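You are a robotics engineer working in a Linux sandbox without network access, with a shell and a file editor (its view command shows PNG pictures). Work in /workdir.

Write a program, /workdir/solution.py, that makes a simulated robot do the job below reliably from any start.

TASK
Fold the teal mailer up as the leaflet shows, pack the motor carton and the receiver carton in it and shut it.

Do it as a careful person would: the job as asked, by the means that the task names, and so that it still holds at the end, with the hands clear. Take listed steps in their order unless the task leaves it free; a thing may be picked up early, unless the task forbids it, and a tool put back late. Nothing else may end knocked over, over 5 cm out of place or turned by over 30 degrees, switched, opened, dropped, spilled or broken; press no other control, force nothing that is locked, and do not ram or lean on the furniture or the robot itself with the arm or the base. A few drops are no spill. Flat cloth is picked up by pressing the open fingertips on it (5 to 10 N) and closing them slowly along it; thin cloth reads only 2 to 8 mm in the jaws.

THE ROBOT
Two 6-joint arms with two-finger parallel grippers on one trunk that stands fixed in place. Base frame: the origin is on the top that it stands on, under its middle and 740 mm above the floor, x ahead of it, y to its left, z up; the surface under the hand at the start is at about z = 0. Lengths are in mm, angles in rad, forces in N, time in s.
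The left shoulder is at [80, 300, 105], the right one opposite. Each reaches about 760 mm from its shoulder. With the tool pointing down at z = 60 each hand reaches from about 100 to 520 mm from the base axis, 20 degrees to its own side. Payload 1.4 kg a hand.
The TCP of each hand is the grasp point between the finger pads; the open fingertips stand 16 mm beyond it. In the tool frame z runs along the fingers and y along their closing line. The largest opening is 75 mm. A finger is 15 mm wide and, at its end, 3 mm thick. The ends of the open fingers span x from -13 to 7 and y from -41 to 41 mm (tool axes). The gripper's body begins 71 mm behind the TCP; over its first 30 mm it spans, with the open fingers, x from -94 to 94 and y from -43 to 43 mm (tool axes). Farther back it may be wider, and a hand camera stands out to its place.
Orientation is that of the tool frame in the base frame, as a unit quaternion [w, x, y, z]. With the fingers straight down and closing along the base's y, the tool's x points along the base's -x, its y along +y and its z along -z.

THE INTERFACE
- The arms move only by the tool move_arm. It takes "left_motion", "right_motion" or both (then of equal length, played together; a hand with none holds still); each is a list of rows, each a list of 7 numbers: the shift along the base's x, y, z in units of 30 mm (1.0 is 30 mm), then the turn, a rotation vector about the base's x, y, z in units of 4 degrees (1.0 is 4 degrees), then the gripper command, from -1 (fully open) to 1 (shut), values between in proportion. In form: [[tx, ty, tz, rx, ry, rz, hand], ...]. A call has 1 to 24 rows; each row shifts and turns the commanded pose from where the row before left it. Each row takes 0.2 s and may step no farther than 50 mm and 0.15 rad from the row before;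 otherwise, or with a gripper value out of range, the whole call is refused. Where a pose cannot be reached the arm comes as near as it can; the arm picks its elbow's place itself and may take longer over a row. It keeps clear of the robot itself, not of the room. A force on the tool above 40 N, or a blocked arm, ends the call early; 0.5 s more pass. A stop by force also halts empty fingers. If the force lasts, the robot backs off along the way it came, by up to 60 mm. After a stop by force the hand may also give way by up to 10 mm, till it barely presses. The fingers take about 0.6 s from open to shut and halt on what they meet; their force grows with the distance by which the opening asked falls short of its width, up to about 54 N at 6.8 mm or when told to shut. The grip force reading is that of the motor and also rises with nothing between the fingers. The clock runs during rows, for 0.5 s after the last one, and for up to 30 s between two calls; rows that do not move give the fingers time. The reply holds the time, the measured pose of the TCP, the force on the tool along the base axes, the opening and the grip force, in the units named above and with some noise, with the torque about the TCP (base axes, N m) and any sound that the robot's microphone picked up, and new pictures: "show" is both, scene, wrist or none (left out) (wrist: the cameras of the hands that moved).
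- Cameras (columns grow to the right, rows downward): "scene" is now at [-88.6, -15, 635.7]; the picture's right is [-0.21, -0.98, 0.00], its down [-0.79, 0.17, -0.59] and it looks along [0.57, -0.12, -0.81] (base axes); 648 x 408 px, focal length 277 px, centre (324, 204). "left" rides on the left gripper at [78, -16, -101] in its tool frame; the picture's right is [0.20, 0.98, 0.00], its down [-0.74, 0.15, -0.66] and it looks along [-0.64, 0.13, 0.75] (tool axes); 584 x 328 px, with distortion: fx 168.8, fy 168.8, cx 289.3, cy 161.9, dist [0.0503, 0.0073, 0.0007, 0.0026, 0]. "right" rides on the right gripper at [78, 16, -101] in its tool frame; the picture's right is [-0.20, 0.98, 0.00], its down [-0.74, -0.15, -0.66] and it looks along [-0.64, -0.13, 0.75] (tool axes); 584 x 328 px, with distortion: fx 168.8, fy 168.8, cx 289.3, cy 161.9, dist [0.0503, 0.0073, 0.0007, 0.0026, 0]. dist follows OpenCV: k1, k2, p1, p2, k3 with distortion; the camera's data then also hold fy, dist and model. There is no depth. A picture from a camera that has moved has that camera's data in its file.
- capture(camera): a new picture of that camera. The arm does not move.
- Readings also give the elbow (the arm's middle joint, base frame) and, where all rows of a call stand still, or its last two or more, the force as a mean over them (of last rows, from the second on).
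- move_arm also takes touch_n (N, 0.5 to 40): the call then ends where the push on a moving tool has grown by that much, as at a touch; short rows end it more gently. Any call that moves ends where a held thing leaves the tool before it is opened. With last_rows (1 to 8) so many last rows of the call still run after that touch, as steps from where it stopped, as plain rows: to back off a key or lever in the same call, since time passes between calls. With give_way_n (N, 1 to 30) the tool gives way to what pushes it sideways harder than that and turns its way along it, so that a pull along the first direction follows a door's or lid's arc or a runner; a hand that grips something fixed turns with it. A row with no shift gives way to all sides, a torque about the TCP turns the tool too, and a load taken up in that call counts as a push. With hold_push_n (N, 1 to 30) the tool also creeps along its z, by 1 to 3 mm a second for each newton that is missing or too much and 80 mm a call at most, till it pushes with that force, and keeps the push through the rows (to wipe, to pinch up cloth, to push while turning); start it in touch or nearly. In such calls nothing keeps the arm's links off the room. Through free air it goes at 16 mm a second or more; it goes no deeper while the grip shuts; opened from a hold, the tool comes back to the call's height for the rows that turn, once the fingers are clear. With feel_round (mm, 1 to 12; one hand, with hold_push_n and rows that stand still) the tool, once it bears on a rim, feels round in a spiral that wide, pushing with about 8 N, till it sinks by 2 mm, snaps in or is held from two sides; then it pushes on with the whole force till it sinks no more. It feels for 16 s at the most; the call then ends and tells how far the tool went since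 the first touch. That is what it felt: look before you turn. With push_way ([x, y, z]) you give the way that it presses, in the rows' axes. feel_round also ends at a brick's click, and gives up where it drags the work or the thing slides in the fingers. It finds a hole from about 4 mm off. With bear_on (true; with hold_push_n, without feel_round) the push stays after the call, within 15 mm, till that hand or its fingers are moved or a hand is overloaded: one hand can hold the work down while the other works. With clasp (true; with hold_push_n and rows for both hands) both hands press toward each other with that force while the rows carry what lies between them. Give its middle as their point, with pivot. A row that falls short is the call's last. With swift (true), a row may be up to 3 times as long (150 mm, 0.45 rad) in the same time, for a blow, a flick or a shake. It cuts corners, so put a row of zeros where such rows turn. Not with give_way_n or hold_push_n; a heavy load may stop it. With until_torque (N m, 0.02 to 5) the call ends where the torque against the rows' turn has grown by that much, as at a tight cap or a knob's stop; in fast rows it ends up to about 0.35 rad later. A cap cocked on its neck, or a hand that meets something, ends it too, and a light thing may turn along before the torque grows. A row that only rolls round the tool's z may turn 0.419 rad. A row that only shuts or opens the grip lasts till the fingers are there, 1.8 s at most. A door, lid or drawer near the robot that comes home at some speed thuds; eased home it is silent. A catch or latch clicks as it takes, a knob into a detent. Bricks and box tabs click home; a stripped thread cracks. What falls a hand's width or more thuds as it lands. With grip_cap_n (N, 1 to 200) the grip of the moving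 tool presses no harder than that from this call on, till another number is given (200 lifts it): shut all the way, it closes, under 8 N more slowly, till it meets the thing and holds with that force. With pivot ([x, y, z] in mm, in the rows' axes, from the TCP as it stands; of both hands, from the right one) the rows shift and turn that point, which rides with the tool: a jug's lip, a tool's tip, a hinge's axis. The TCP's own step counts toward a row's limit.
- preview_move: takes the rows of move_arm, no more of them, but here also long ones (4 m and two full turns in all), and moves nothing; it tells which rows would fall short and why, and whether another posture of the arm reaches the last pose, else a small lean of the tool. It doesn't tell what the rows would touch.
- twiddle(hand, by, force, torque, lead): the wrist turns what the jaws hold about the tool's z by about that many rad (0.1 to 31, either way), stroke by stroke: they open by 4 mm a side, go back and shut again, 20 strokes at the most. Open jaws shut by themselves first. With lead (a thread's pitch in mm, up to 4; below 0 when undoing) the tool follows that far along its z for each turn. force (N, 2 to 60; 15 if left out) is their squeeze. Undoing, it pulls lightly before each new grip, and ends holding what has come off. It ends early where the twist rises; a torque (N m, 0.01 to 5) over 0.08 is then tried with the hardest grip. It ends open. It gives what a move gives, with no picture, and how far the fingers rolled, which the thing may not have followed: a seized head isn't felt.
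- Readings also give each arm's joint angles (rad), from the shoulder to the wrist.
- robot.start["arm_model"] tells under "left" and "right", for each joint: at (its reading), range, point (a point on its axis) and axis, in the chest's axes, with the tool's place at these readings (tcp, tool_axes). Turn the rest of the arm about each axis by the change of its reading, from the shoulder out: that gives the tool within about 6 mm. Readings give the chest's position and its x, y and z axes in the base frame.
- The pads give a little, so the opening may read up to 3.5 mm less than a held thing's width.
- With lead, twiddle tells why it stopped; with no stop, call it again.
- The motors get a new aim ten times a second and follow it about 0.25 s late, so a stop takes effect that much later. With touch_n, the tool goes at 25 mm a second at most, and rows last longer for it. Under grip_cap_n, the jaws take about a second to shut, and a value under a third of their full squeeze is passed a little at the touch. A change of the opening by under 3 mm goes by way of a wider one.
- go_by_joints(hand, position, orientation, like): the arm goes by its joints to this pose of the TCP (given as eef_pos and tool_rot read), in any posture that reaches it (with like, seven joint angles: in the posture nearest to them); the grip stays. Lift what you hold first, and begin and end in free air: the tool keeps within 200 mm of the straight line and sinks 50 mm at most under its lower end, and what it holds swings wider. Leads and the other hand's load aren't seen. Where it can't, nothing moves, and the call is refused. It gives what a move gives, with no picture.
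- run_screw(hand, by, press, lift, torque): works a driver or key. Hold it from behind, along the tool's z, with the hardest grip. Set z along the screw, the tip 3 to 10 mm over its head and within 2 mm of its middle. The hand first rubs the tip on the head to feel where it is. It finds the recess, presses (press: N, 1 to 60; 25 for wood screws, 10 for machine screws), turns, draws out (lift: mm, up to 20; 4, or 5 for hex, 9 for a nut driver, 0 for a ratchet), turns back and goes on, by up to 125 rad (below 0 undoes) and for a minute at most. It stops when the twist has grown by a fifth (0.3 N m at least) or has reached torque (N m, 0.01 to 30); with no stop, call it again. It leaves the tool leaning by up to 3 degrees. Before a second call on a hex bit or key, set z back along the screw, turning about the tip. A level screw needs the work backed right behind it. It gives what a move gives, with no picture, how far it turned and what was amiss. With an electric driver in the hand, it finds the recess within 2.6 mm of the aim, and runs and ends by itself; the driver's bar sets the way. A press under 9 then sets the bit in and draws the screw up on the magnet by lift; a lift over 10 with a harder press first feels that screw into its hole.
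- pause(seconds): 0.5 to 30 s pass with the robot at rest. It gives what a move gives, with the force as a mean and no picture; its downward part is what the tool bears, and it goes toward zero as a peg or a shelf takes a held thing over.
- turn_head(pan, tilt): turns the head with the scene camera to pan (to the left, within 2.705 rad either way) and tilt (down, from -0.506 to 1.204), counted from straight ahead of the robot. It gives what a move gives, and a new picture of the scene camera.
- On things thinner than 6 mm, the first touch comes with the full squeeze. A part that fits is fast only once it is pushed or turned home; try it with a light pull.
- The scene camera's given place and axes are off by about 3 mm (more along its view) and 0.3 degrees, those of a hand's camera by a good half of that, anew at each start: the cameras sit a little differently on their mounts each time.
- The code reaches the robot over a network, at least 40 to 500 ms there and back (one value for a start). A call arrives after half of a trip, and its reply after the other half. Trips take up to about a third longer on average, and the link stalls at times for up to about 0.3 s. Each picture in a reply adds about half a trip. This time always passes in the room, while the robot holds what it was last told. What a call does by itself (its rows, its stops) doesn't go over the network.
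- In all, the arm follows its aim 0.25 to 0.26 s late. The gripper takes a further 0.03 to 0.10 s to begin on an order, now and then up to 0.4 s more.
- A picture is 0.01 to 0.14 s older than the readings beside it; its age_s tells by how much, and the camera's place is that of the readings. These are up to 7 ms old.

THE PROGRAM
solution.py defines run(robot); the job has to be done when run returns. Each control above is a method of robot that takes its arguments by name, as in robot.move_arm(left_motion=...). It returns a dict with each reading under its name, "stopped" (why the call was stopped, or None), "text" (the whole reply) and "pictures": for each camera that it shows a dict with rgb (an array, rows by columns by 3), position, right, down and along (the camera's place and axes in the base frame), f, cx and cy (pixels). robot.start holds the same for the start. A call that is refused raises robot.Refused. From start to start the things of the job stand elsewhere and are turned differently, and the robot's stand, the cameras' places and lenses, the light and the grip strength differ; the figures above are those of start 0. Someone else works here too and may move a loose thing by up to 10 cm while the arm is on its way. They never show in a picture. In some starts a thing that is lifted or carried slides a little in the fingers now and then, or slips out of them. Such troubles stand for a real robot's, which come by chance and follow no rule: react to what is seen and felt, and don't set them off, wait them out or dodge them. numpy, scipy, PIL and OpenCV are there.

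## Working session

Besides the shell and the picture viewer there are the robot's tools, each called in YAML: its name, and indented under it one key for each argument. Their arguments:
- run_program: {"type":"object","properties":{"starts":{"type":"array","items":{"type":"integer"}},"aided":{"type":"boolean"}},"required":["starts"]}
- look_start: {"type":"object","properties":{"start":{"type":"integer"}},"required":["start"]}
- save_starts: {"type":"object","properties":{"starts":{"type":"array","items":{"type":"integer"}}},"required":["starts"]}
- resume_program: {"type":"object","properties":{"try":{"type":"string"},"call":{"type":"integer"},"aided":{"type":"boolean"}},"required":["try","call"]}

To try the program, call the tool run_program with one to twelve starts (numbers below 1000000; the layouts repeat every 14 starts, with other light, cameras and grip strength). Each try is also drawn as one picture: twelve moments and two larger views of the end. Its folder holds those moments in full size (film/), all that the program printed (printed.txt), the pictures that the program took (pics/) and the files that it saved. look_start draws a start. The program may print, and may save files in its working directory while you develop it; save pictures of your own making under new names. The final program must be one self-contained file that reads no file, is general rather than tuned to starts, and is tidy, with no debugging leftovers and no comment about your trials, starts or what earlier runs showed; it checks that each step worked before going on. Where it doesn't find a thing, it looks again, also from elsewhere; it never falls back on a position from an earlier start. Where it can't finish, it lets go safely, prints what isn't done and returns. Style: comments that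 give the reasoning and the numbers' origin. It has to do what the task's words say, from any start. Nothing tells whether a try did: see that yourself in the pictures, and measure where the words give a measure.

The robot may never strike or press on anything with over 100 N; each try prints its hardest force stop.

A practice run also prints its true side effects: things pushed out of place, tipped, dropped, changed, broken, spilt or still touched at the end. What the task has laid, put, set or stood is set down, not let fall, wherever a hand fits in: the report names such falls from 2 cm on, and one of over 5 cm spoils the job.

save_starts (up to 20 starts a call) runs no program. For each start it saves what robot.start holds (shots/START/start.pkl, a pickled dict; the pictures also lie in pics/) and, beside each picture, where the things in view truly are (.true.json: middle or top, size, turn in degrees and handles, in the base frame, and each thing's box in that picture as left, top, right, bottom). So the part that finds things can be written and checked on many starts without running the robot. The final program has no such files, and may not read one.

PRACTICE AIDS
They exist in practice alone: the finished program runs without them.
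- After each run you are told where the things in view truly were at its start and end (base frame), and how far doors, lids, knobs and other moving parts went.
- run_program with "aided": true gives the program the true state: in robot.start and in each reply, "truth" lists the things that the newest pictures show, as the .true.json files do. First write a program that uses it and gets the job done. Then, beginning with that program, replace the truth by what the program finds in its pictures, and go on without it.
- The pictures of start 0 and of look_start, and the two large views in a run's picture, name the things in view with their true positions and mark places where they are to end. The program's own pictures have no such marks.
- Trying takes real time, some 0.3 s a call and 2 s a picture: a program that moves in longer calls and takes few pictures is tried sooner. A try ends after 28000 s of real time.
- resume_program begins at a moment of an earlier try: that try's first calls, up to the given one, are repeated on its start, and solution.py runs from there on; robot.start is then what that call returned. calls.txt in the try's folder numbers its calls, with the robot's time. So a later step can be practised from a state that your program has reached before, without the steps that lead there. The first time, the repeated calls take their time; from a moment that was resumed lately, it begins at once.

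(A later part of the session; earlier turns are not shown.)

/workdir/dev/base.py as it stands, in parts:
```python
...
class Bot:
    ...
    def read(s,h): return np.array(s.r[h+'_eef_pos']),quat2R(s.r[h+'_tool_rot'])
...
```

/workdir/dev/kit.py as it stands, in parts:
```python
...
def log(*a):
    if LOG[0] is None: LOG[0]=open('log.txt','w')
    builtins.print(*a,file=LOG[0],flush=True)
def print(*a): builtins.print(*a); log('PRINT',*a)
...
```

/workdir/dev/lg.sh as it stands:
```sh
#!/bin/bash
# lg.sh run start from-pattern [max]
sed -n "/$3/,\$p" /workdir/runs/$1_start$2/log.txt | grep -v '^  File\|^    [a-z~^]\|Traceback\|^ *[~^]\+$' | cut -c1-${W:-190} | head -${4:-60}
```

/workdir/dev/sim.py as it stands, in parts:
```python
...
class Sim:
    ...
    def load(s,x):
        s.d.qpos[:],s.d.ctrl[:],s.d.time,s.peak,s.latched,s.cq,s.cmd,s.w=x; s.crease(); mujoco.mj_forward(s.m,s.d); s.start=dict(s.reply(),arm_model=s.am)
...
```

run_program:
  starts: [114,119,123,124,2001,2002,2005,2006]
  aided: true

```text
start 114: the program ran to its end; ended at 939 s after 483 calls; force stops 0; side effects: none; picture: runs/083_start114/film.png
truly, at the start (base frame, mm): teal mailer middle [168.0, -101.0, 2.0], turned 112.0 degrees; motor carton middle [224.0, -439.0, 10.0], turned -119.0 degrees; teal mailer inside top [164.0, -103.0, 3.0], turned 112.0 degrees; receiver carton middle [6.0, 126.0, 9.0], turned -68.0 degrees; new propeller middle [192.0, -635.0, 17.0], turned 90.0 degrees; propeller block middle [192.0, -635.0, 9.0], turned 90.0 degrees; scrap tray middle [52.0, -620.0, 11.0], turned 90.0 degrees; wire guard middle [87.0, -850.0, 93.0], turned 90.0 degrees; cracked propeller middle [87.0, -850.0, 67.0], turned 90.0 degrees; teal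 mailer right front ear middle [201.0, 22.0, 2.0], turned to -0.0 degrees (shut 90.0, open 0.0); teal mailer left inner wall middle [237.0, -268.0, 2.0], turned to -0.0 degrees (shut 90.0, open 0.0); teal mailer right inner wall middle [99.0, 66.0, 2.0], turned to -0.0 degrees (shut 90.0, open 0.0); teal mailer right wall top middle [112.0, 36.0, 2.0], turned to -0.0 degrees (shut 90.0, open 0.0); teal mailer front wall middle [241.0, -71.0, 2.0], turned to 0.0 degrees (shut 90.0, open 0.0); teal mailer right outer wall middle [124.0, 4.0, 2.0], turned to -0.0 degrees (shut 90.0, open 0.0); teal mailer left wall top middle [224.0, -238.0, 2.0], turned to -0.0 degrees (shut 90.0, open 0.0)
truly, at the end (base frame, mm): teal mailer middle [281.0, -15.0, 2.0], turned -104.0 degrees; motor carton middle [273.0, -49.0, 13.0], turned -13.0 degrees; teal mailer inside top [285.0, -16.0, 3.0], turned -104.0 degrees; receiver carton middle [284.0, 16.0, 12.0], turned -13.0 degrees; teal mailer right wall top middle [261.0, -93.0, 63.0], turned to 84.3 degrees (shut 90.0, open 0.0); teal mailer right lid wing middle [305.0, -95.0, 112.0], turned to 93.0 degrees (shut 90.0, open 0.0); teal mailer left front ear middle [271.0, 70.0, 33.0], turned to 89.3 degrees (shut 90.0, open 0.0); teal mailer right outer wall middle [261.0, -96.0, 32.0], turned to 89.5 degrees (shut 90.0, open 0.0); teal mailer left wall top middle [301.0, 62.0, 63.0], turned to 87.2 degrees (shut 90.0, open 0.0); teal mailer right front ear middle [232.0, -85.0, 33.0], turned to 89.3 degrees (shut 90.0, open 0.0); teal mailer right inner wall middle [262.0, -89.0, 34.0], turned to 95.0 degrees (shut 90.0, open 0.0); teal mailer right back ear middle [292.0, -101.0, 33.0], turned to 89.3 degrees (shut 90.0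, open 0.0); teal mailer left outer wall middle [302.0, 66.0, 32.0], turned to 89.5 degrees (shut 90.0, open 0.0); teal mailer left inner wall middle [300.0, 59.0, 33.0], turned to 92.1 degrees (shut 90.0, open 0.0); teal mailer left lid wing middle [340.0, 43.0, 112.0], turned to 92.0 degrees (shut 90.0, open 0.0); teal mailer left back ear middle [332.0, 54.0, 33.0], turned to 89.3 degrees (shut 90.0, open 0.0)
truly, parts that move: teal mailer right front ear turns from 90 (shut) to 0 (open) degrees: -0 at the start, -23.4 to 163.1 on the way, 89.3 at the end; teal mailer left inner wall turns from 90 (shut) to 0 (open) degrees: -0 at the start, -0 to 99.1 on the way, 92.1 at the end; teal mailer right inner wall turns from 90 (shut) to 0 (open) degrees: -0 at the start, -0 to 109.1 on the way, 95 at the end; teal mailer right wall top turns from 90 (shut) to 0 (open) degrees: -0 at the start, -0 to 99.4 on the way, 84.3 at the end; teal mailer front wall turns from 90 (shut) to 0 (open) degrees: 0 at the start, 0 to 145.5 on the way, 83.9 at the end; teal mailer right outer wall turns from 90 (shut) to 0 (open) degrees: -0 at the start, -0.2 to 90.5 on the way, 89.5 at the end; teal mailer left wall top turns from 90 (shut) to 0 (open) degrees: -0 at the start, -0 to 99.1 on the way, 87.2 at the end; teal mailer left outer wall turns from 90 (shut) to 0 (open) degrees: -0 at the start, -0.1 to 90.4 on the way, 89.5 at the end
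shutting the lid: the front wall is not in the grip
5, attempt)
    ~~~~~~~~~~^^^^^^^^^^^^^^^^^^^^^^^^^^^^^^^^^^^^^^^^^^^^^^^^^^^^^^^
  File "solution.py", line 1792, in new
    fn(s,*a,**k); return old(s,*a,**k)
                         ~~~^^^^^^^^^^
  File "solution.py", line 899, in until
    raise GiveUp(what)
<run_path>.GiveUp: shutting the lid

start 119: the program ran to its end; ended at 604 s after 334 calls; force stops 0; side effects: none; picture: runs/083_start119/film.png
truly, at the start (base frame, mm): teal mailer middle [168.0, -59.0, 2.0], turned 61.0 degrees; motor carton middle [264.0, -241.0, 10.0], turned -136.0 degrees; teal mailer inside top [164.0, -58.0, 3.0], turned 61.0 degrees; receiver carton middle [101.0, 179.0, 9.0], turned 1.0 degrees; teal mailer right inner wall middle [255.0, 99.0, 2.0], turned to -0.0 degrees (shut 90.0, open 0.0); teal mailer left front ear middle [187.0, -186.0, 2.0], turned to -0.0 degrees (shut 90.0, open 0.0); teal mailer front wall middle [237.0, -98.0, 2.0], turned to 0.0 degrees (shut 90.0, open 0.0); teal mailer right wall top middle [239.0, 70.0, 2.0], turned to -0.0 degrees (shut 90.0, open 0.0); teal mailer right outer wall middle [223.0, 40.0, 2.0], turned to -0.0 degrees (shut 90.0, open 0.0); teal mailer right front ear middle [285.0, -8.0, 2.0], turned to -0.0 degrees (shut 90.0, open 0.0); teal mailer left outer wall middle [113.0, -159.0, 2.0], turned to -0.0 degrees (shut 90.0, open 0.0); teal mailer left wall top middle [96.0, -189.0, 2.0], turned to -0.0 degrees (shut 90.0, open 0.0); new propeller middle [242.0, -585.0, 17.0], turned 90.0 degrees; teal mailer left inner wall middle [80.0, -218.0, 2.0], turned to -0.0 degrees (shut 90.0, open 0.0); propeller block middle [242.0, -585.0,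 9.0], turned 90.0 degrees; teal mailer right back ear middle [148.0, 67.0, 2.0], turned to 0.0 degrees (shut 90.0, open 0.0)
truly, at the end (base frame, mm): teal mailer middle [239.0, 12.0, 2.0], turned -90.0 degrees; motor carton middle [239.0, -25.0, 13.0], turned -176.0 degrees; teal mailer inside top [243.0, 12.0, 3.0], turned -90.0 degrees; receiver carton middle [239.0, 36.0, 12.0], turned 1.0 degrees; teal mailer left lid wing middle [289.0, 105.0, 110.0], turned to 1.1 degrees (shut 90.0, open 0.0); teal mailer left wall top middle [239.0, 92.0, 63.0], turned to 81.1 degrees (shut 90.0, open 0.0); teal mailer left outer wall middle [239.0, 95.0, 32.0], turned to 89.6 degrees (shut 90.0, open 0.0); teal mailer left inner wall middle [239.0, 88.0, 34.0], turned to 98.2 degrees (shut 90.0, open 0.0); teal mailer left back ear middle [267.0, 91.0, 31.0], turned to 89.4 degrees (shut 90.0, open 0.0); teal mailer right lid wing middle [287.0, -83.0, 110.0], turned to 0.2 degrees (shut 90.0, open 0.0); teal mailer right wall top middle [238.0, -69.0, 63.0], turned to 82.6 degrees (shut 90.0, open 0.0); teal mailer right outer wall middle [238.0, -72.0, 32.0], turned to 89.6 degrees (shut 90.0, open 0.0); teal mailer lid middle [288.0, 11.0, 110.0], turned to 0.5 degrees (shut 90.0, open 0.0); teal mailer right inner wall middle [238.0, -65.0, 34.0], turned to 96.7 degrees (shut 90.0, open 0.0); teal mailer right back ear middle [266.0, -69.0, 31.0], turned to 89.4 degrees (shut 90.0, open 0.0); teal mailer front wall middle [190.0, 12.0, 32.0], turned to 90.0 degrees (shut 90.0, open 0.0)
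truly, parts that move: teal mailer right inner wall turns from 90 (shut) to 0 (open) degrees: -0 at the start, -0 to 109.4 on the way, 96.7 at the end; teal mailer left front ear turns from 90 (shut) to 0 (open) degrees: -0 at the start, -20.8 to 164.5 on the way, 89.4 at the end; teal mailer front wall turns from 90 (shut) to 0 (open) degrees: 0 at the start, 0 to 144.5 on the way, 90 at the end; teal mailer right wall top turns from 90 (shut) to 0 (open) degrees: -0 at the start, -0 to 99.1 on the way, 82.6 at the end; teal mailer right outer wall turns from 90 (shut) to 0 (open) degrees: -0 at the start, -0 to 90.4 on the way, 89.6 at the end; teal mailer right front ear turns from 90 (shut) to 0 (open) degrees: -0 at the start, -20.8 to 166.7 on the way, 89.4 at the end; teal mailer left outer wall turns from 90 (shut) to 0 (open) degrees: -0 at the start, -0.1 to 90.4 on the way, 89.6 at the end; teal mailer left wall top turns from 90 (shut) to 0 (open) degrees: -0 at the start, -0 to 99.1 on the way, 81.1 at the end
^^^^^^^^^^^^^^^^^^^^^^^^^^^^^^^^^^^^^^^^^^^^^^^^^^^^^^^^^^^^^^^^^^^^^^^^
  File "solution.py", line 1792, in new
    fn(s,*a,**k); return old(s,*a,**k)
                         ~~~^^^^^^^^^^
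  File "solution.py", line 899, in until
    raise GiveUp(what)
<run_path>.GiveUp: making room for the wings

start 123: the program ran to its end; ended at 646 s after 337 calls; force stops 0; side effects: none; picture: runs/083_start123/film.png
truly, at the start (base frame, mm): teal mailer middle [190.0, -40.0, 2.0], turned 84.0 degrees; motor carton middle [250.0, -351.0, 10.0], turned -55.0 degrees; teal mailer inside top [186.0, -40.0, 3.0], turned 84.0 degrees; receiver carton middle [37.0, 153.0, 9.0], turned 164.0 degrees; teal mailer left front ear middle [258.0, -149.0, 2.0], turned to -0.0 degrees (shut 90.0, open 0.0); teal mailer right inner wall middle [208.0, 140.0, 2.0], turned to -0.0 degrees (shut 90.0, open 0.0); teal mailer left inner wall middle [172.0, -220.0, 2.0], turned to -0.0 degrees (shut 90.0, open 0.0); teal mailer left wall top middle [176.0, -187.0, 2.0], turned to -0.0 degrees (shut 90.0, open 0.0); teal mailer left outer wall middle [179.0, -154.0, 2.0], turned to -0.0 degrees (shut 90.0, open 0.0); teal mailer right wall top middle [205.0, 107.0, 2.0], turned to -0.0 degrees (shut 90.0, open 0.0); teal mailer right front ear middle [278.0, 53.0, 2.0], turned to -0.0 degrees (shut 90.0, open 0.0); teal mailer front wall middle [269.0, -48.0, 2.0], turned to 0.0 degrees (shut 90.0, open 0.0); teal mailer right outer wall middle [201.0, 73.0, 2.0], turned to -0.0 degrees (shut 90.0, open 0.0); new propeller middle [242.0, -585.0, 17.0], turned 90.0 degrees; propeller block middle [242.0, -585.0, 9.0], turned 90.0 degrees; teal mailer left back ear middle [103.0, -133.0, 2.0], turned to 0.0 degrees (shut 90.0, open 0.0)
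truly, at the end (base frame, mm): teal mailer middle [240.0, 14.0, 2.0], turned -91.0 degrees; motor carton middle [247.0, -22.0, 13.0], turned 2.0 degrees; teal mailer inside top [244.0, 14.0, 3.0], turned -91.0 degrees; receiver carton middle [244.0, 37.0, 12.0], turned -178.0 degrees; teal mailer left lid wing middle [297.0, 108.0, 110.0], turned to 1.1 degrees (shut 90.0, open 0.0); teal mailer left wall top middle [241.0, 95.0, 63.0], turned to 81.6 degrees (shut 90.0, open 0.0); teal mailer left outer wall middle [241.0, 98.0, 32.0], turned to 89.6 degrees (shut 90.0, open 0.0); teal mailer left inner wall middle [241.0, 91.0, 34.0], turned to 97.6 degrees (shut 90.0, open 0.0); teal mailer left back ear middle [271.0, 94.0, 32.0], turned to 89.4 degrees (shut 90.0, open 0.0); teal mailer right lid wing middle [296.0, -80.0, 109.0], turned to -0.5 degrees (shut 90.0, open 0.0); teal mailer right wall top middle [240.0, -66.0, 63.0], turned to 80.5 degrees (shut 90.0, open 0.0); teal mailer right outer wall middle [240.0, -69.0, 32.0], turned to 89.6 degrees (shut 90.0, open 0.0); teal mailer right inner wall middle [240.0, -62.0, 34.0], turned to 98.7 degrees (shut 90.0, open 0.0); teal mailer lid middle [296.0, 14.0, 110.0], turned to 0.2 degrees (shut 90.0, open 0.0); teal mailer right back ear middle [269.0, -66.0, 32.0], turned to 89.4 degrees (shut 90.0, open 0.0); teal mailer front wall middle [191.0, 15.0, 32.0], turned to 89.7 degrees (shut 90.0, open 0.0)
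truly, parts that move: teal mailer left front ear turns from 90 (shut) to 0 (open) degrees: -0 at the start, -16.3 to 161.6 on the way, 89.4 at the end; teal mailer right inner wall turns from 90 (shut) to 0 (open) degrees: -0 at the start, -0 to 109.4 on the way, 98.7 at the end; teal mailer left inner wall turns from 90 (shut) to 0 (open) degrees: -0 at the start, -0 to 109.3 on the way, 97.6 at the end; teal mailer left wall top turns from 90 (shut) to 0 (open) degrees: -0 at the start, -0 to 98.6 on the way, 81.6 at the end; teal mailer left outer wall turns from 90 (shut) to 0 (open) degrees: -0 at the start, -0.1 to 90.4 on the way, 89.6 at the end; teal mailer right wall top turns from 90 (shut) to 0 (open) degrees: -0 at the start, -0.1 to 98.4 on the way, 80.5 at the end; teal mailer right front ear turns from 90 (shut) to 0 (open) degrees: -0 at the start, -16.3 to 156.9 on the way, 89.4 at the end; teal mailer front wall turns from 90 (shut) to 0 (open) degrees: 0 at the start, 0 to 142.5 on the way, 89.7 at the end
^^^^^^^^^^^^^^^^^^^^^^^^^^^^^^^^^^^^^^^^^^^^^^^^^^^^^^^^^^^^^^^^^^^^^^^^
  File "solution.py", line 1792, in new
    fn(s,*a,**k); return old(s,*a,**k)
                         ~~~^^^^^^^^^^
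  File "solution.py", line 899, in until
    raise GiveUp(what)
<run_path>.GiveUp: making room for the wings

start 124: the program ran to its end; ended at 1158 s after 545 calls; force stops 0; side effects: none; picture: runs/083_start124/film.png
truly, at the start (base frame, mm): teal mailer middle [149.0, -77.0, 2.0], turned 98.0 degrees; motor carton middle [210.0, -409.0, 10.0], turned -162.0 degrees; teal mailer inside top [145.0, -77.0, 3.0], turned 98.0 degrees; receiver carton middle [193.0, 229.0, 9.0], turned 131.0 degrees; new propeller middle [192.0, -635.0, 17.0], turned 90.0 degrees; propeller block middle [192.0, -635.0, 9.0], turned 90.0 degrees; scrap tray middle [52.0, -620.0, 11.0], turned 90.0 degrees; teal mailer left inner wall middle [173.0, -256.0, 2.0], turned to -0.0 degrees (shut 90.0, open 0.0); teal mailer left wall top middle [168.0, -224.0, 2.0], turned to -0.0 degrees (shut 90.0, open 0.0); wire guard middle [87.0, -850.0, 93.0], turned 90.0 degrees; teal mailer right front ear middle [213.0, 34.0, 2.0], turned to -0.0 degrees (shut 90.0, open 0.0); teal mailer right inner wall middle [125.0, 102.0, 2.0], turned to -0.0 degrees (shut 90.0, open 0.0); teal mailer left outer wall middle [164.0, -190.0, 2.0], turned to -0.0 degrees (shut 90.0, open 0.0); teal mailer right wall top middle [130.0, 70.0, 2.0], turned to -0.0 degrees (shut 90.0, open 0.0); teal mailer left back ear middle [85.0, -188.0, 2.0], turned to 0.0 degrees (shut 90.0, open 0.0); teal mailer right outer wall middle [134.0, 36.0, 2.0], turned to -0.0 degrees (shut 90.0, open 0.0)
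truly, at the end (base frame, mm): teal mailer middle [213.0, 4.0, 2.0], turned -109.0 degrees; motor carton middle [200.0, -30.0, 13.0], turned 163.0 degrees; teal mailer inside top [217.0, 3.0, 3.0], turned -109.0 degrees; receiver carton middle [218.0, 31.0, 12.0], turned 161.0 degrees; teal mailer left wall top middle [240.0, 80.0, 63.0], turned to 88.6 degrees (shut 90.0, open 0.0); teal mailer left front ear middle [210.0, 90.0, 33.0], turned to 89.5 degrees (shut 90.0, open 0.0); teal mailer left lid wing middle [234.0, 70.0, 71.0], turned to 97.5 degrees (shut 90.0, open 0.0); teal mailer left outer wall middle [241.0, 83.0, 32.0], turned to 89.5 degrees (shut 90.0, open 0.0); teal mailer left inner wall middle [238.0, 76.0, 33.0], turned to 90.7 degrees (shut 90.0, open 0.0); teal mailer right wall top middle [186.0, -72.0, 63.0], turned to 83.9 degrees (shut 90.0, open 0.0); teal mailer tuck flap middle [166.0, 21.0, 133.0], turned to -5.8 degrees (shut 90.0, open 0.0); teal mailer right lid wing middle [188.0, -60.0, 71.0], turned to 99.2 degrees (shut 90.0, open 0.0); teal mailer right outer wall middle [185.0, -75.0, 32.0], turned to 89.6 degrees (shut 90.0, open 0.0); teal mailer right inner wall middle [187.0, -68.0, 34.0], turned to 95.4 degrees (shut 90.0, open 0.0); teal mailer lid middle [222.0, 1.0, 89.0], turned to 55.9 degrees (shut 90.0, open 0.0); teal mailer front wall middle [163.0, 22.0, 31.0], turned to 82.3 degrees (shut 90.0, open 0.0)
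truly, parts that move: teal mailer left inner wall turns from 90 (shut) to 0 (open) degrees: -0 at the start, -0 to 109.6 on the way, 90.7 at the end; teal mailer left wall top turns from 90 (shut) to 0 (open) degrees: -0 at the start, -0 to 98.9 on the way, 88.6 at the end; teal mailer right front ear turns from 90 (shut) to 0 (open) degrees: -0 at the start, -19.7 to 162.6 on the way, 89.4 at the end; teal mailer right inner wall turns from 90 (shut) to 0 (open) degrees: -0 at the start, -0 to 109.5 on the way, 95.4 at the end; teal mailer left outer wall turns from 90 (shut) to 0 (open) degrees: -0 at the start, -0.1 to 90.4 on the way, 89.5 at the end; teal mailer right wall top turns from 90 (shut) to 0 (open) degrees: -0 at the start, -0 to 98.4 on the way, 83.9 at the end; teal mailer left back ear turns from 90 (shut) to 0 (open) degrees: 0 at the start, -34.3 to 171.7 on the way, 89.4 at the end; teal mailer right outer wall turns from 90 (shut) to 0 (open) degrees: -0 at the start, -0.1 to 90.5 on the way, 89.6 at the end
5, attempt)
    ~~~~~~~~~~^^^^^^^^^^^^^^^^^^^^^^^^^^^^^^^^^^^^^^^^^^^^^^^^^^^^^^^
  File "solution.py", line 1792, in new
    fn(s,*a,**k); return old(s,*a,**k)
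                         ~~~^^^^^^^^^^
  File "solution.py", line 899, in until
    raise GiveUp(what)
<run_path>.GiveUp: shutting the lid

start 2001: the program ran to its end; ended at 989 s after 504 calls; force stops 0; side effects: none; picture: runs/083_start2001/film.png
truly, at the start (base frame, mm): teal mailer middle [195.0, -122.0, 2.0], turned 102.0 degrees; motor carton middle [192.0, -415.0, 10.0], turned 43.0 degrees; teal mailer inside top [191.0, -123.0, 3.0], turned 102.0 degrees; receiver carton middle [89.0, 165.0, 9.0], turned 155.0 degrees; new propeller middle [242.0, -585.0, 17.0], turned 90.0 degrees; propeller block middle [242.0, -585.0, 9.0], turned 90.0 degrees; scrap tray middle [102.0, -570.0, 11.0], turned 90.0 degrees; wire guard middle [137.0, -800.0, 93.0], turned 90.0 degrees; cracked propeller middle [137.0, -800.0, 67.0], turned 90.0 degrees; teal mailer left inner wall middle [232.0, -299.0, 2.0], turned to -0.0 degrees (shut 90.0, open 0.0); teal mailer right front ear middle [250.0, -7.0, 2.0], turned to -0.0 degrees (shut 90.0, open 0.0); teal mailer right inner wall middle [157.0, 55.0, 2.0], turned to -0.0 degrees (shut 90.0, open 0.0); testbed leaflet middle [-137.0, -800.0, 133.0], turned 90.0 degrees; teal mailer left wall top middle [225.0, -267.0, 2.0], turned to -0.0 degrees (shut 90.0, open 0.0); teal mailer right wall top middle [164.0, 23.0, 2.0], turned to -0.0 degrees (shut 90.0, open 0.0); teal mailer right outer wall middle [171.0, -10.0, 2.0], turned to -0.0 degrees (shut 90.0, open 0.0)
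truly, at the end (base frame, mm): teal mailer middle [144.0, 16.0, 2.0], turned -119.0 degrees; motor carton middle [134.0, -20.0, 13.0], turned -22.0 degrees; teal mailer inside top [147.0, 14.0, 3.0], turned -119.0 degrees; receiver carton middle [160.0, 45.0, 12.0], turned 153.0 degrees; teal mailer left wall top middle [182.0, 86.0, 63.0], turned to 85.2 degrees (shut 90.0, open 0.0); teal mailer left lid wing middle [177.0, 76.0, 84.0], turned to 98.6 degrees (shut 90.0, open 0.0); teal mailer left front ear middle [154.0, 102.0, 33.0], turned to 89.5 degrees (shut 90.0, open 0.0); teal mailer left outer wall middle [184.0, 89.0, 32.0], turned to 89.5 degrees (shut 90.0, open 0.0); teal mailer tuck flap middle [107.0, 36.0, 133.0], turned to 50.9 degrees (shut 90.0, open 0.0); teal mailer lid middle [158.0, 8.0, 98.0], turned to 39.6 degrees (shut 90.0, open 0.0); teal mailer front wall middle [97.0, 41.0, 31.0], turned to 82.1 degrees (shut 90.0, open 0.0); teal mailer right wall top middle [105.0, -54.0, 63.0], turned to 84.3 degrees (shut 90.0, open 0.0); teal mailer right lid wing middle [109.0, -47.0, 84.0], turned to 91.3 degrees (shut 90.0, open 0.0); teal mailer right outer wall middle [104.0, -57.0, 32.0], turned to 89.6 degrees (shut 90.0, open 0.0); teal mailer back wall middle [186.0, -7.0, 32.0], turned to 91.3 degrees (shut 90.0, open 0.0); teal mailer right inner wall middle [107.0, -51.0, 34.0], turned to 95.0 degrees (shut 90.0, open 0.0)
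truly, parts that move: teal mailer left inner wall turns from 90 (shut) to 0 (open) degrees: -0 at the start, -0 to 109.1 on the way, 94.1 at the end; teal mailer right front ear turns from 90 (shut) to 0 (open) degrees: -0 at the start, -20.4 to 161.3 on the way, 89.4 at the end; teal mailer right inner wall turns from 90 (shut) to 0 (open) degrees: -0 at the start, -0 to 99.4 on the way, 95 at the end; teal mailer left wall top turns from 90 (shut) to 0 (open) degrees: -0 at the start, -0 to 99.2 on the way, 85.2 at the end; teal mailer right wall top turns from 90 (shut) to 0 (open) degrees: -0 at the start, -0 to 99.3 on the way, 84.3 at the end; teal mailer right outer wall turns from 90 (shut) to 0 (open) degrees: -0 at the start, -0 to 90.5 on the way, 89.6 at the end; teal mailer left outer wall turns from 90 (shut) to 0 (open) degrees: -0 at the start, -0.1 to 90.4 on the way, 89.5 at the end; teal mailer left back ear turns from 90 (shut) to 0 (open) degrees: 0 at the start, -37.9 to 171.9 on the way, 89.4 at the end
5, attempt)
    ~~~~~~~~~~^^^^^^^^^^^^^^^^^^^^^^^^^^^^^^^^^^^^^^^^^^^^^^^^^^^^^^^
  File "solution.py", line 1792, in new
    fn(s,*a,**k); return old(s,*a,**k)
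                         ~~~^^^^^^^^^^
  File "solution.py", line 899, in until
    raise GiveUp(what)
<run_path>.GiveUp: shutting the lid

start 2002: the program ran to its end; ended at 544 s after 293 calls; force stops 0; side effects: none; picture: runs/083_start2002/film.png
truly, at the start (base frame, mm): teal mailer middle [169.0, -106.0, 2.0], turned 96.0 degrees; motor carton middle [164.0, -414.0, 10.0], turned 34.0 degrees; teal mailer inside top [165.0, -106.0, 3.0], turned 96.0 degrees; receiver carton middle [247.0, 138.0, 9.0], turned -79.0 degrees; new propeller middle [242.0, -585.0, 17.0], turned 90.0 degrees; propeller block middle [242.0, -585.0, 9.0], turned 90.0 degrees; scrap tray middle [102.0, -570.0, 11.0], turned 90.0 degrees; wire guard middle [137.0, -800.0, 93.0], turned 90.0 degrees; cracked propeller middle [137.0, -800.0, 67.0], turned 90.0 degrees; teal mailer right inner wall middle [150.0, 74.0, 2.0], turned to -0.0 degrees (shut 90.0, open 0.0); teal mailer right front ear middle [236.0, 3.0, 2.0], turned to -0.0 degrees (shut 90.0, open 0.0); teal mailer left inner wall middle [187.0, -286.0, 2.0], turned to -0.0 degrees (shut 90.0, open 0.0); teal mailer right wall top middle [153.0, 41.0, 2.0], turned to -0.0 degrees (shut 90.0, open 0.0); testbed leaflet middle [-137.0, -800.0, 133.0], turned 90.0 degrees; teal mailer left wall top middle [184.0, -253.0, 2.0], turned to -0.0 degrees (shut 90.0, open 0.0); teal mailer right outer wall middle [157.0, 7.0, 2.0], turned to -0.0 degrees (shut 90.0, open 0.0)
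truly, at the end (base frame, mm): teal mailer middle [272.0, 2.0, 2.0], turned -95.0 degrees; motor carton middle [164.0, -414.0, 10.0], turned 34.0 degrees; teal mailer inside top [276.0, 2.0, 3.0], turned -95.0 degrees; receiver carton middle [249.0, 287.0, 9.0], turned 50.0 degrees; teal mailer left wall top middle [279.0, 82.0, 63.0], turned to 81.4 degrees (shut 90.0, open 0.0); teal mailer left outer wall middle [279.0, 86.0, 32.0], turned to 89.6 degrees (shut 90.0, open 0.0); teal mailer left inner wall middle [278.0, 78.0, 34.0], turned to 97.9 degrees (shut 90.0, open 0.0); teal mailer left lid wing middle [349.0, 90.0, 108.0], turned to 1.1 degrees (shut 90.0, open 0.0); teal mailer left back ear middle [311.0, 79.0, 33.0], turned to 89.8 degrees (shut 90.0, open 0.0); teal mailer right lid wing middle [326.0, -96.0, 109.0], turned to 17.5 degrees (shut 90.0, open 0.0); teal mailer right wall top middle [265.0, -78.0, 64.0], turned to 70.0 degrees (shut 90.0, open 0.0); teal mailer right outer wall middle [264.0, -81.0, 32.0], turned to 89.6 degrees (shut 90.0, open 0.0); teal mailer right inner wall middle [265.0, -72.0, 35.0], turned to 105.8 degrees (shut 90.0, open 0.0); teal mailer right back ear middle [297.0, -80.0, 33.0], turned to 89.4 degrees (shut 90.0, open 0.0); teal mailer front wall middle [223.0, 7.0, 32.0], turned to 91.0 degrees (shut 90.0, open 0.0); teal mailer lid middle [341.0, -4.0, 108.0], turned to -5.0 degrees (shut 90.0, open 0.0)
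truly, parts that move: teal mailer right inner wall turns from 90 (shut) to 0 (open) degrees: -0 at the start, -0 to 108.7 on the way, 105.8 at the end; teal mailer right front ear turns from 90 (shut) to 0 (open) degrees: -0 at the start, -19.4 to 161.3 on the way, 89.4 at the end; teal mailer left inner wall turns from 90 (shut) to 0 (open) degrees: -0 at the start, -0 to 102 on the way, 97.9 at the end; teal mailer right wall top turns from 90 (shut) to 0 (open) degrees: -0 at the start, -0 to 98.7 on the way, 70 at the end; teal mailer left wall top turns from 90 (shut) to 0 (open) degrees: -0 at the start, -0 to 95.2 on the way, 81.4 at the end; teal mailer right outer wall turns from 90 (shut) to 0 (open) degrees: -0 at the start, -0.7 to 90.4 on the way, 89.6 at the end; teal mailer left outer wall turns from 90 (shut) to 0 (open) degrees: -0 at the start, -0.1 to 90.5 on the way, 89.6 at the end; teal mailer left front ear turns from 90 (shut) to 0 (open) degrees: -0 at the start, -19.4 to 163.5 on the way, 89.4 at the end
folding the right side: the mailer is not in sight
folding the right side: the front wall is not in the grip
folding the right side: the front wall is not in the grip
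^^^^^^^^^^^^^^^^^^^^^^^^^^^^^^^^^^^^^^^^^^^^^^^^^^^^^^^^^^^^^^^^^^^^^^^^^^^
  File "solution.py", line 1792, in new
    fn(s,*a,**k); return old(s,*a,**k)
                         ~~~^^^^^^^^^^
  File "solution.py", line 899, in until
    raise GiveUp(what)
<run_path>.GiveUp: folding the right side

start 2005: the program ran to its end; ended at 701 s after 337 calls; force stops 0; side effects: none; picture: runs/083_start2005/film.png
truly, at the start (base frame, mm): teal mailer middle [175.0, -112.0, 2.0], turned 53.0 degrees; motor carton middle [293.0, -361.0, 10.0], turned -180.0 degrees; teal mailer inside top [172.0, -110.0, 3.0], turned 53.0 degrees; receiver carton middle [257.0, 241.0, 9.0], turned -106.0 degrees; teal mailer front wall middle [238.0, -159.0, 2.0], turned to 0.0 degrees (shut 90.0, open 0.0); teal mailer left front ear middle [177.0, -240.0, 2.0], turned to -0.0 degrees (shut 90.0, open 0.0); teal mailer right front ear middle [298.0, -77.0, 2.0], turned to -0.0 degrees (shut 90.0, open 0.0); teal mailer right inner wall middle [282.0, 33.0, 2.0], turned to -0.0 degrees (shut 90.0, open 0.0); teal mailer left outer wall middle [107.0, -204.0, 2.0], turned to -0.0 degrees (shut 90.0, open 0.0); teal mailer right outer wall middle [243.0, -20.0, 2.0], turned to -0.0 degrees (shut 90.0, open 0.0); teal mailer right wall top middle [263.0, 7.0, 2.0], turned to -0.0 degrees (shut 90.0, open 0.0); teal mailer left wall top middle [87.0, -231.0, 2.0], turned to -0.0 degrees (shut 90.0, open 0.0); new propeller middle [242.0, -585.0, 17.0], turned 90.0 degrees; propeller block middle [242.0, -585.0, 9.0], turned 90.0 degrees; teal mailer left inner wall middle [67.0, -257.0, 2.0], turned to -0.0 degrees (shut 90.0, open 0.0); teal mailer right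 back ear middle [172.0, 16.0, 2.0], turned to 0.0 degrees (shut 90.0, open 0.0)
truly, at the end (base frame, mm): teal mailer middle [235.0, -2.0, 2.0], turned -90.0 degrees; motor carton middle [238.0, -38.0, 13.0], turned -179.0 degrees; teal mailer inside top [239.0, -2.0, 3.0], turned -90.0 degrees; receiver carton middle [236.0, 24.0, 12.0], turned -177.0 degrees; teal mailer left lid wing middle [284.0, 92.0, 110.0], turned to 1.0 degrees (shut 90.0, open 0.0); teal mailer left wall top middle [235.0, 78.0, 63.0], turned to 82.2 degrees (shut 90.0, open 0.0); teal mailer left outer wall middle [235.0, 82.0, 32.0], turned to 89.6 degrees (shut 90.0, open 0.0); teal mailer left inner wall middle [235.0, 75.0, 34.0], turned to 97.1 degrees (shut 90.0, open 0.0); teal mailer left back ear middle [263.0, 78.0, 31.0], turned to 89.4 degrees (shut 90.0, open 0.0); teal mailer right lid wing middle [283.0, -96.0, 110.0], turned to 0.2 degrees (shut 90.0, open 0.0); teal mailer right wall top middle [234.0, -82.0, 63.0], turned to 82.0 degrees (shut 90.0, open 0.0); teal mailer right outer wall middle [234.0, -85.0, 32.0], turned to 89.6 degrees (shut 90.0, open 0.0); teal mailer right inner wall middle [234.0, -78.0, 34.0], turned to 97.3 degrees (shut 90.0, open 0.0); teal mailer right back ear middle [262.0, -82.0, 31.0], turned to 89.4 degrees (shut 90.0, open 0.0); teal mailer lid middle [284.0, -2.0, 110.0], turned to 0.6 degrees (shut 90.0, open 0.0); teal mailer tuck flap middle [283.0, -2.0, 184.0], turned to 0.9 degrees (shut 90.0, open 0.0)
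truly, parts that move: teal mailer front wall turns from 90 (shut) to 0 (open) degrees: 0 at the start, 0 to 144.9 on the way, 89.9 at the end; teal mailer left front ear turns from 90 (shut) to 0 (open) degrees: -0 at the start, -22 to 164.3 on the way, 89.4 at the end; teal mailer right front ear turns from 90 (shut) to 0 (open) degrees: -0 at the start, -22 to 165.7 on the way, 89.4 at the end; teal mailer right inner wall turns from 90 (shut) to 0 (open) degrees: -0 at the start, -0 to 109.4 on the way, 97.3 at the end; teal mailer left outer wall turns from 90 (shut) to 0 (open) degrees: -0 at the start, -0.1 to 90.4 on the way, 89.6 at the end; teal mailer right outer wall turns from 90 (shut) to 0 (open) degrees: -0 at the start, -0 to 90.4 on the way, 89.6 at the end; teal mailer right wall top turns from 90 (shut) to 0 (open) degrees: -0 at the start, -0 to 99 on the way, 82 at the end; teal mailer left wall top turns from 90 (shut) to 0 (open) degrees: -0 at the start, -0 to 98.4 on the way, 82.2 at the end
^^^^^^^^^^^^^^^^^^^^^^^^^^^^^^^^^^^^^^^^^^^^^^^^^^^^^^^^^^^^^^^^^^^^^^^^
  File "solution.py", line 1792, in new
    fn(s,*a,**k); return old(s,*a,**k)
                         ~~~^^^^^^^^^^
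  File "solution.py", line 899, in until
    raise GiveUp(what)
<run_path>.GiveUp: making room for the wings

start 2006: the program ran to its end; ended at 641 s after 329 calls; force stops 0; side effects: none; picture: runs/083_start2006/film.png
truly, at the start (base frame, mm): teal mailer middle [282.0, -81.0, 2.0], turned 55.0 degrees; motor carton middle [251.0, -448.0, 10.0], turned -119.0 degrees; teal mailer inside top [279.0, -79.0, 3.0], turned 55.0 degrees; receiver carton middle [308.0, 159.0, 9.0], turned 37.0 degrees; scrap tray middle [152.0, -620.0, 11.0], turned 90.0 degrees; new propeller middle [292.0, -635.0, 17.0], turned 90.0 degrees; teal mailer right inner wall middle [385.0, 67.0, 2.0], turned to -0.0 degrees (shut 90.0, open 0.0); teal mailer right wall top middle [366.0, 40.0, 2.0], turned to -0.0 degrees (shut 90.0, open 0.0); teal mailer right back ear middle [276.0, 46.0, 2.0], turned to 0.0 degrees (shut 90.0, open 0.0); teal mailer right lid wing middle [207.0, 86.0, 2.0], turned to 0.0 degrees (shut 90.0, open 0.0); teal mailer right outer wall middle [347.0, 12.0, 2.0], turned to -0.0 degrees (shut 90.0, open 0.0); teal mailer left inner wall middle [179.0, -230.0, 2.0], turned to -0.0 degrees (shut 90.0, open 0.0); wire guard middle [187.0, -850.0, 93.0], turned 90.0 degrees; cracked propeller middle [187.0, -850.0, 67.0], turned 90.0 degrees; teal mailer left wall top middle [197.0, -203.0, 2.0], turned to -0.0 degrees (shut 90.0, open 0.0); teal mailer left front ear middle [288.0, -209.0, 2.0], turned to -0.0 degrees (shut 90.0, open 0.0)
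truly, at the end (base frame, mm): teal mailer middle [251.0, 29.0, 2.0], turned -98.0 degrees; motor carton middle [252.0, -14.0, 13.0], turned -179.0 degrees; teal mailer inside top [255.0, 28.0, 3.0], turned -98.0 degrees; receiver carton middle [255.0, 52.0, 12.0], turned -4.0 degrees; teal mailer left wall top middle [262.0, 108.0, 63.0], turned to 84.6 degrees (shut 90.0, open 0.0); teal mailer left lid wing middle [315.0, 115.0, 110.0], turned to 1.1 degrees (shut 90.0, open 0.0); teal mailer left outer wall middle [262.0, 112.0, 32.0], turned to 89.5 degrees (shut 90.0, open 0.0); teal mailer left inner wall middle [261.0, 104.0, 34.0], turned to 94.7 degrees (shut 90.0, open 0.0); teal mailer left back ear middle [290.0, 104.0, 31.0], turned to 89.4 degrees (shut 90.0, open 0.0); teal mailer right lid wing middle [290.0, -71.0, 110.0], turned to 0.4 degrees (shut 90.0, open 0.0); teal mailer front wall middle [203.0, 35.0, 32.0], turned to 89.7 degrees (shut 90.0, open 0.0); teal mailer right wall top middle [241.0, -51.0, 63.0], turned to 81.1 degrees (shut 90.0, open 0.0); teal mailer lid middle [303.0, 22.0, 110.0], turned to 0.9 degrees (shut 90.0, open 0.0); teal mailer right outer wall middle [240.0, -54.0, 32.0], turned to 89.6 degrees (shut 90.0, open 0.0); teal mailer tuck flap middle [304.0, 22.0, 184.0], turned to 1.0 degrees (shut 90.0, open 0.0); teal mailer right inner wall middle [241.0, -47.0, 34.0], turned to 98.1 degrees (shut 90.0, open 0.0)
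truly, parts that move: teal mailer right inner wall turns from 90 (shut) to 0 (open) degrees: -0 at the start, -0 to 109.6 on the way, 98.1 at the end; teal mailer right wall top turns from 90 (shut) to 0 (open) degrees: -0 at the start, -0 to 99.6 on the way, 81.1 at the end; teal mailer right back ear turns from 90 (shut) to 0 (open) degrees: 0 at the start, -42.4 to 169.4 on the way, 89.4 at the end; teal mailer right lid wing turns from 90 (shut) to 0 (open) degrees: 0 at the start, 0 to 1 on the way, 0.4 at the end; teal mailer right outer wall turns from 90 (shut) to 0 (open) degrees: -0 at the start, -0 to 90.4 on the way, 89.6 at the end; teal mailer left inner wall turns from 90 (shut) to 0 (open) degrees: -0 at the start, -0 to 109 on the way, 94.7 at the end; teal mailer left wall top turns from 90 (shut) to 0 (open) degrees: -0 at the start, -0 to 98.9 on the way, 84.6 at the end; teal mailer left front ear turns from 90 (shut) to 0 (open) degrees: -0 at the start, -21.9 to 165.4 on the way, 89.4 at the end
^^^^^^^^^^^^^^^^^^^^^^^^^^^^^^^^^^^^^^^^^^^^^^^^^^^^^^^^^^^^^^^^^^^^^^^^
  File "solution.py", line 1792, in new
    fn(s,*a,**k); return old(s,*a,**k)
                         ~~~^^^^^^^^^^
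  File "solution.py", line 899, in until
    raise GiveUp(what)
<run_path>.GiveUp: making room for the wings
```

```bash
cd /workdir; cat src_080/[a-g]_*.py > solution.py; W=200 dev/lg.sh 083 2002 '== .*folding the right side' 60 | grep -v ELBOW; echo; W=150 dev/lg.sh 083 123 'making room' 9
```

```text
== #188 t394 real 704 folding the right side
#193 t401 let_go [258. -42. -16.] err [0.3 0.1 0.1] tilt 0 
#199 t415 carry [253. -14.  12.] err [ 0.3 -1.  -0.3] tilt 0 
#205 t427 right_back_wall [253. -14.  12.] err [ 0.2 -0.7 -0.1] tilt 1 back=91(-0) Rbe=85(+6)
#210 t438 side_wall [259.   9.  18.] err [  3.9 -10.9   0.2] tilt 0 Rfe=87(+2) Rinner=8(-5) Rwing=2(+34) Router=61(+12) Rtop=9(-6)
   WRONG Rwing Router x y yaw
   peek#219 seat:1519 [262.   8.  18.] 1 r [ 1. 78. 29.] F [ 0.  2. -2.] w 13.1 lid=-15 Rbe=89 Rfe=89 Rinner=101 Rwing=51 Router=89 Rtop=73
   peek#221 seat:1520 [262.   8.  18.] 0 r [-1. 79. 23.] F [  5.  -0. -17.] w 12.2 back=81 lid=-4 Rwing=23
   peek#223 seat:1521 [262.   8.  18.] 0 r [ 1. 79. 25.] F [  5.  -0. -10.] w 12.2 
   peek#226 seat:1519 [258.   2.  15.] 0 r [ 3. 79. 20.] F [0. 1. 1.] w 11.4 Rinner=108
   peek#228 seat:1520 [258.   2.  15.] 0 r [ 3. 79. 15.] F [  3.   0. -14.] w 11.5 
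   peek#230 seat:1521 [258.   2.  15.] 0 r [ 4. 79. 17.] F [ 3.  0. -6.] w 11.5 
   peek#233 seat:1519 [259.   1.  14.] 0 r [ 5. 79. 22.] F [1. 1. 0.] w 10.9 
   peek#235 seat:1520 [259.   1.  15.] 0 r [-2. 80. 15.] F [  4.  -0. -20.] w 10.9 
   peek#237 seat:1521 [259.   1.  15.] 0 r [ 3. 79. 22.] F [  5.  -1. -10.] w 10.9 
   peek#240 seat:1519 [258.   0.  14.] 0 r [ 6. 79. 24.] F [ 1.  1. -2.] w 11.0 
   peek#242 seat:1520 [258.   0.  14.] 0 r [ 4. 79. 19.] F [  5.  -1. -19.] w 11.0 
   peek#244 seat:1521 [259.   0.  14.] 0 r [ 6. 78. 23.] F [  6.  -1. -11.] w 10.9 
  #246 TEXT ['stopped in row 3 (right hand): the held thing left the tool; the commanded pose is now the measured one']
   anchor left 247 [ 0.3  0.1  0.  -0.1  0.1  0.1] 2.6
   anchor right 248 [-0.3  0.2  0.   0.   0.   0. ] 11.0
   peek#250 seat:1519 [259.  -1.  14.] 0 r [ 5. 79. 22.] F [ 0.  1. -0.] w 11.0 
   peek#252 seat:1520 [259.  -1.  14.] 0 r [ 5. 79. 10.] F [ 1.  0. -9.] w 11.4 
   peek#254 seat:1521 [259.  -1.  14.] 0 r [ 6. 79. 11.] F [ 1.  0. -1.] w 11.4 
   peek#257 seat:1525 [259.  -2.  14.] 0 r [-9. 85. 79.] F [-0. -0.  0.] w 30.2 Rwing=17
PRINT folding the right side: the mailer is not in sight
#271 t508 look_round [254.   5.  11.] err [35.   8.1 -0. ] tilt 0 Lwing=1(+18) lid=-5(+3) Rbe=89(+1) Rinner=107(-17) Rwing=17(+14) Router=90(-2) Rtop=70(+20) tuck=1(-3)
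   WRONG Lwing Rwing Rtop x y yaw
PRINT folding the right side: the front wall is not in the grip
#282 t526 look_round [262.   1.   2.] err [38.6  1.7 -0.5] tilt 0 front=90(-20) lid=-5(-5) Rfe=89(-134) Rwing=17(+10)
   WRONG front Lwing Rfe Rwing Rtop x y yaw
PRINT folding the right side: the front wall is not in the grip
#293 t544 look_round [272.   2.  -5.] err [38.6 -2.7 -0.2] tilt 0 Rwing=18(+7)
   WRONG front Lwing Rtop x y yaw
<run_path>.GiveUp: folding the right side

END real 971

== #297 t598 real 989 making room for the wings
   peek#302 draw_in:1153 [235.  -7.  -1.] 0 r [-2. 37. 24.] F [ 1. -0. -3.] w 0.0  M(8,-36,13,3) R(3,22,11,3)
   peek#304 draw_in:1154 [237.  -1.   0.] 0 r [-5. 35. 25.] F [ 1. -2. -3.] w 0.0  M(6,-36,13,2) R(3,22,11,2)
#310 t613 leave_tray [237.  -1.   0.] err [-0.5  0.2 -0.5] tilt 0  M(6,-36,13,2) R(3,22,12,2)
   peek#315 draw_in:1153 [237.  -1.   0.] 0 r [-4. 38. 24.] F [ 0. -1. -2.] w 0.0  M(6,-36,13,2) R(3,22,11,2)
   peek#317 draw_in:1154 [239.   6.  -1.] 0 r [-4. 36. 25.] F [ 0. -2. -3.] w 0.0  M(8,-35,13,3) R(3,23,11,3)
#323 t628 leave_tray [239.   6.  -1.] err [0.3 0.8 0.4] tilt 0  M(8,-35,13,3) R(3,23,12,3)
   peek#328 draw_in:1153 [239.   6.  -1.] 0 r [-2. 38. 25.] F [ 0. -1. -3.] w 0.0  M(8,-35,13,3) R(3,23,11,3)
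   peek#330 draw_in:1154 [240.  14.  -1.] 0 r [-3. 35. 25.] F [ 0. -2. -3.] w 0.0  M(8,-36,13,3) R(4,23,11,3)
```

```bash
cd /workdir; cat > dev/off.py <<'E'
import pickle,glob,re,sys,numpy as np
np.set_printoptions(precision=1,suppress=True,linewidth=200)
for d in sorted(glob.glob(f'/workdir/runs/{sys.argv[1]}_*')):
    T=open(d+'/log.txt').read()
    ev=[(int(m[1]),m[2][0]) for m in re.finditer(r'#(\d+) TEXT.*stopped in row \d+ \((\w+)',T)]
    P={'left':[],'right':[]}
    for p in sorted(glob.glob(d+'/look*.pkl')):
        L=pickle.load(open(p,'rb')); n=L['n']
        for h,s in(('left',1),('right',-1)):
            x=np.array(L['r'][h+'_eef_pos'])
            if n>30 and L['r'][h+'_width']<1 and np.linalg.norm(x-[212,-20+s*243,124])<28: P[h].append((n,x))
    out=[]
    for h in P:
        first=min([n for n,_ in ev],default=999); base=np.median([x for n,x in P[h] if n<first],0); cuts=[n for n,_ in ev]+[999]
        for a,b in zip(cuts,cuts[1:]):
            X=[x-base for n,x in P[h] if a<n<b]
            if X: out.append(f'{h[0]}{a}:{np.median(X,0)}')
    print(d[-4:],ev,*out,'anchors',T.count('anchor'))
E
python3 dev/off.py 083; for s in 114 119 123 124 2001 2005 2006; do echo "-- $s"; awk '/^== .*folding the left side/,/^== .*moving the tray/' runs/083_start$s/log.txt | grep -E 'peek|click|^==' | sed -E 's/ +peek#[0-9]+ seat:1//; s/\[[^]]*\] [0-9] ([lr])/\1/; s/(back|front|[LR]fe|[LR]be|lid|tuck|[LR]wing)=-?[0-9]+ ?//g; s/^== .*folding//; s/^== .*//; s/.*TEXT.*click.*/CLICK/' | awk '/^[0-9]+ r/ || !/^[0-9]+ l/' | grep -v '^$' | cut -c1-110 | head -14; done
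```

```text
t114 [(185, 'l'), (224, 'r')] l185:[ 0.  -2.9  1.7] l224:[ 1.4 -0.7  1.4] r185:[0.2 1.5 0. ] r224:[ 0.1  0.2 -0.3] anchors 4
t119 [] anchors 0
t123 [] anchors 0
t124 [(176, 'l'), (213, 'r'), (373, 'l'), (394, 'r')] l176:[-1.1 -0.9 -1.5] l213:[0.6 0.4 1.7] l373:[-0.3  0.5 -0.5] l394:[ 0.1 -0.4  0.7] r176:[ 0.5 -0.5  2.8] r213:[ 0.3 -0.9  2.2] r373:[1.6 1.6 1.4] r394:[ 2.1 -0.4  0.6] anchors 8
2001 [(210, 'r'), (335, 'l')] l210:[1.6 0.  2.2] l335:[1.8 1.2 1.7] r210:[1.2 0.  0.3] r335:[ 0.9  0.2 -0.7] anchors 4
2002 [(175, 'l'), (246, 'r')] l175:[ 6.1  1.3 -0.6] l246:[ 2.   1.7 -1. ] r175:[-1.3  1.1  0. ] r246:[-0.6  0.6  0.2] anchors 4
2005 [] anchors 0
2006 [] anchors 0
-- 114
 the left side
CLICK
 the right side
519 r [-7. 78. 18.] F [-0.  1.  1.] w 9.6 Rinner=109 Router=90 Rtop=71
CLICK
520 r [-11.  79.   5.] F [  2.  -1. -10.] w 9.6 Rinner=98 Rtop=83
521 r [-10.  78.   6.] F [ 2. -1. -2.] w 9.6 
525 r [-17.  82.  82.] F [ 0. -0. -1.] w 30.4 
-- 119
 the left side
CLICK
 the right side
519 r [-6. 78. 19.] F [0. 1. 1.] w 10.5 Rinner=109 Router=90 Rtop=70
520 r [-6. 78. 12.] F [  3.  -1. -13.] w 10.8 
521 r [-5. 78. 12.] F [ 3. -1. -5.] w 10.8 
519 r [-4. 79. 25.] F [ 2. -1. -4.] w 10.2 
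CLICK
520 r [-4. 79.  8.] F [ 1. -0. -9.] w 10.2 Rinner=97 Rtop=83
521 r [-3. 78.  8.] F [ 1. -0. -1.] w 9.9 
525 r [-17.  83.  81.] F [ 1. -1. -1.] w 30.1 
-- 123
 the left side
CLICK
 the right side
519 r [-5. 78. 20.] F [ 1.  0. -0.] w 9.9 Rinner=109 Router=90 Rtop=71
CLICK
520 r [-6. 78. 13.] F [  4.  -1. -15.] w 9.9 Rinner=100 Rtop=80
521 r [-4. 78. 14.] F [ 4. -1. -7.] w 9.9 
525 r [-15.  83.  82.] F [ 0. -1. -1.] w 29.9 
-- 124
 the left side
CLICK
 the right side
519 r [-4. 78. 18.] F [-0.  1.  2.] w 9.6 Rinner=110 Router=90 Rtop=71
CLICK
520 r [-10.  78.   4.] F [ 1.  0. -8.] w 9.6 Rinner=97 Rtop=84
521 r [-9. 79.  4.] F [ 2. -0. -0.] w 9.6 
525 r [-15.  81.  82.] F [ 0. -0. -1.] w 29.8 
-- 2001
 the left side
CLICK
 the right side
CLICK
519 r [-6. 79. 18.] F [ 0. -1.  0.] w 9.8 Rinner=98 Router=90 Rtop=83
520 r [-7. 79.  6.] F [ 1. -1. -9.] w 9.5 
521 r [-5. 80.  6.] F [ 0. -1. -1.] w 9.5 
525 r [-18.  83.  79.] F [-0.  0.  0.] w 29.5 
-- 2005
 the left side
CLICK
 the right side
519 r [-5. 78. 15.] F [-2.  2.  5.] w 10.6 Rinner=108 Router=90 Rtop=70
520 r [-6. 78. 13.] F [  3.  -1. -14.] w 10.5 
521 r [-5. 78. 14.] F [ 3. -1. -6.] w 10.5 
519 r [-3. 78. 19.] F [-1.  1.  2.] w 10.9 
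520 r [-3. 78. 13.] F [  2.  -1. -13.] w 11.1 
521 r [-2. 78. 13.] F [ 2. -1. -5.] w 11.1 
519 r [-4. 78. 22.] F [ 1.  0. -1.] w 9.9 
CLICK
520 r [-4. 79.  7.] F [  0.  -0. -14.] w 9.9 Rinner=98 Rtop=82
521 r [-2. 78.  7.] F [-1. -0.  0.] w 9.7 
525 r [-18.  84.  78.] F [-1. -0.  1.] w 29.5 
-- 2006
 the left side
CLICK
 the right side
519 r [-4. 79. 16.] F [-1.  1.  4.] w 9.8 Rinner=110 Router=90 Rtop=70
CLICK
520 r [-5. 79. 10.] F [  2.  -1. -11.] w 9.8 Rinner=99 Rtop=81
521 r [-3. 79. 10.] F [ 2. -1. -3.] w 9.8 
525 r [-16.  81.  80.] F [-1.  0.  1.] w 29.7 
```

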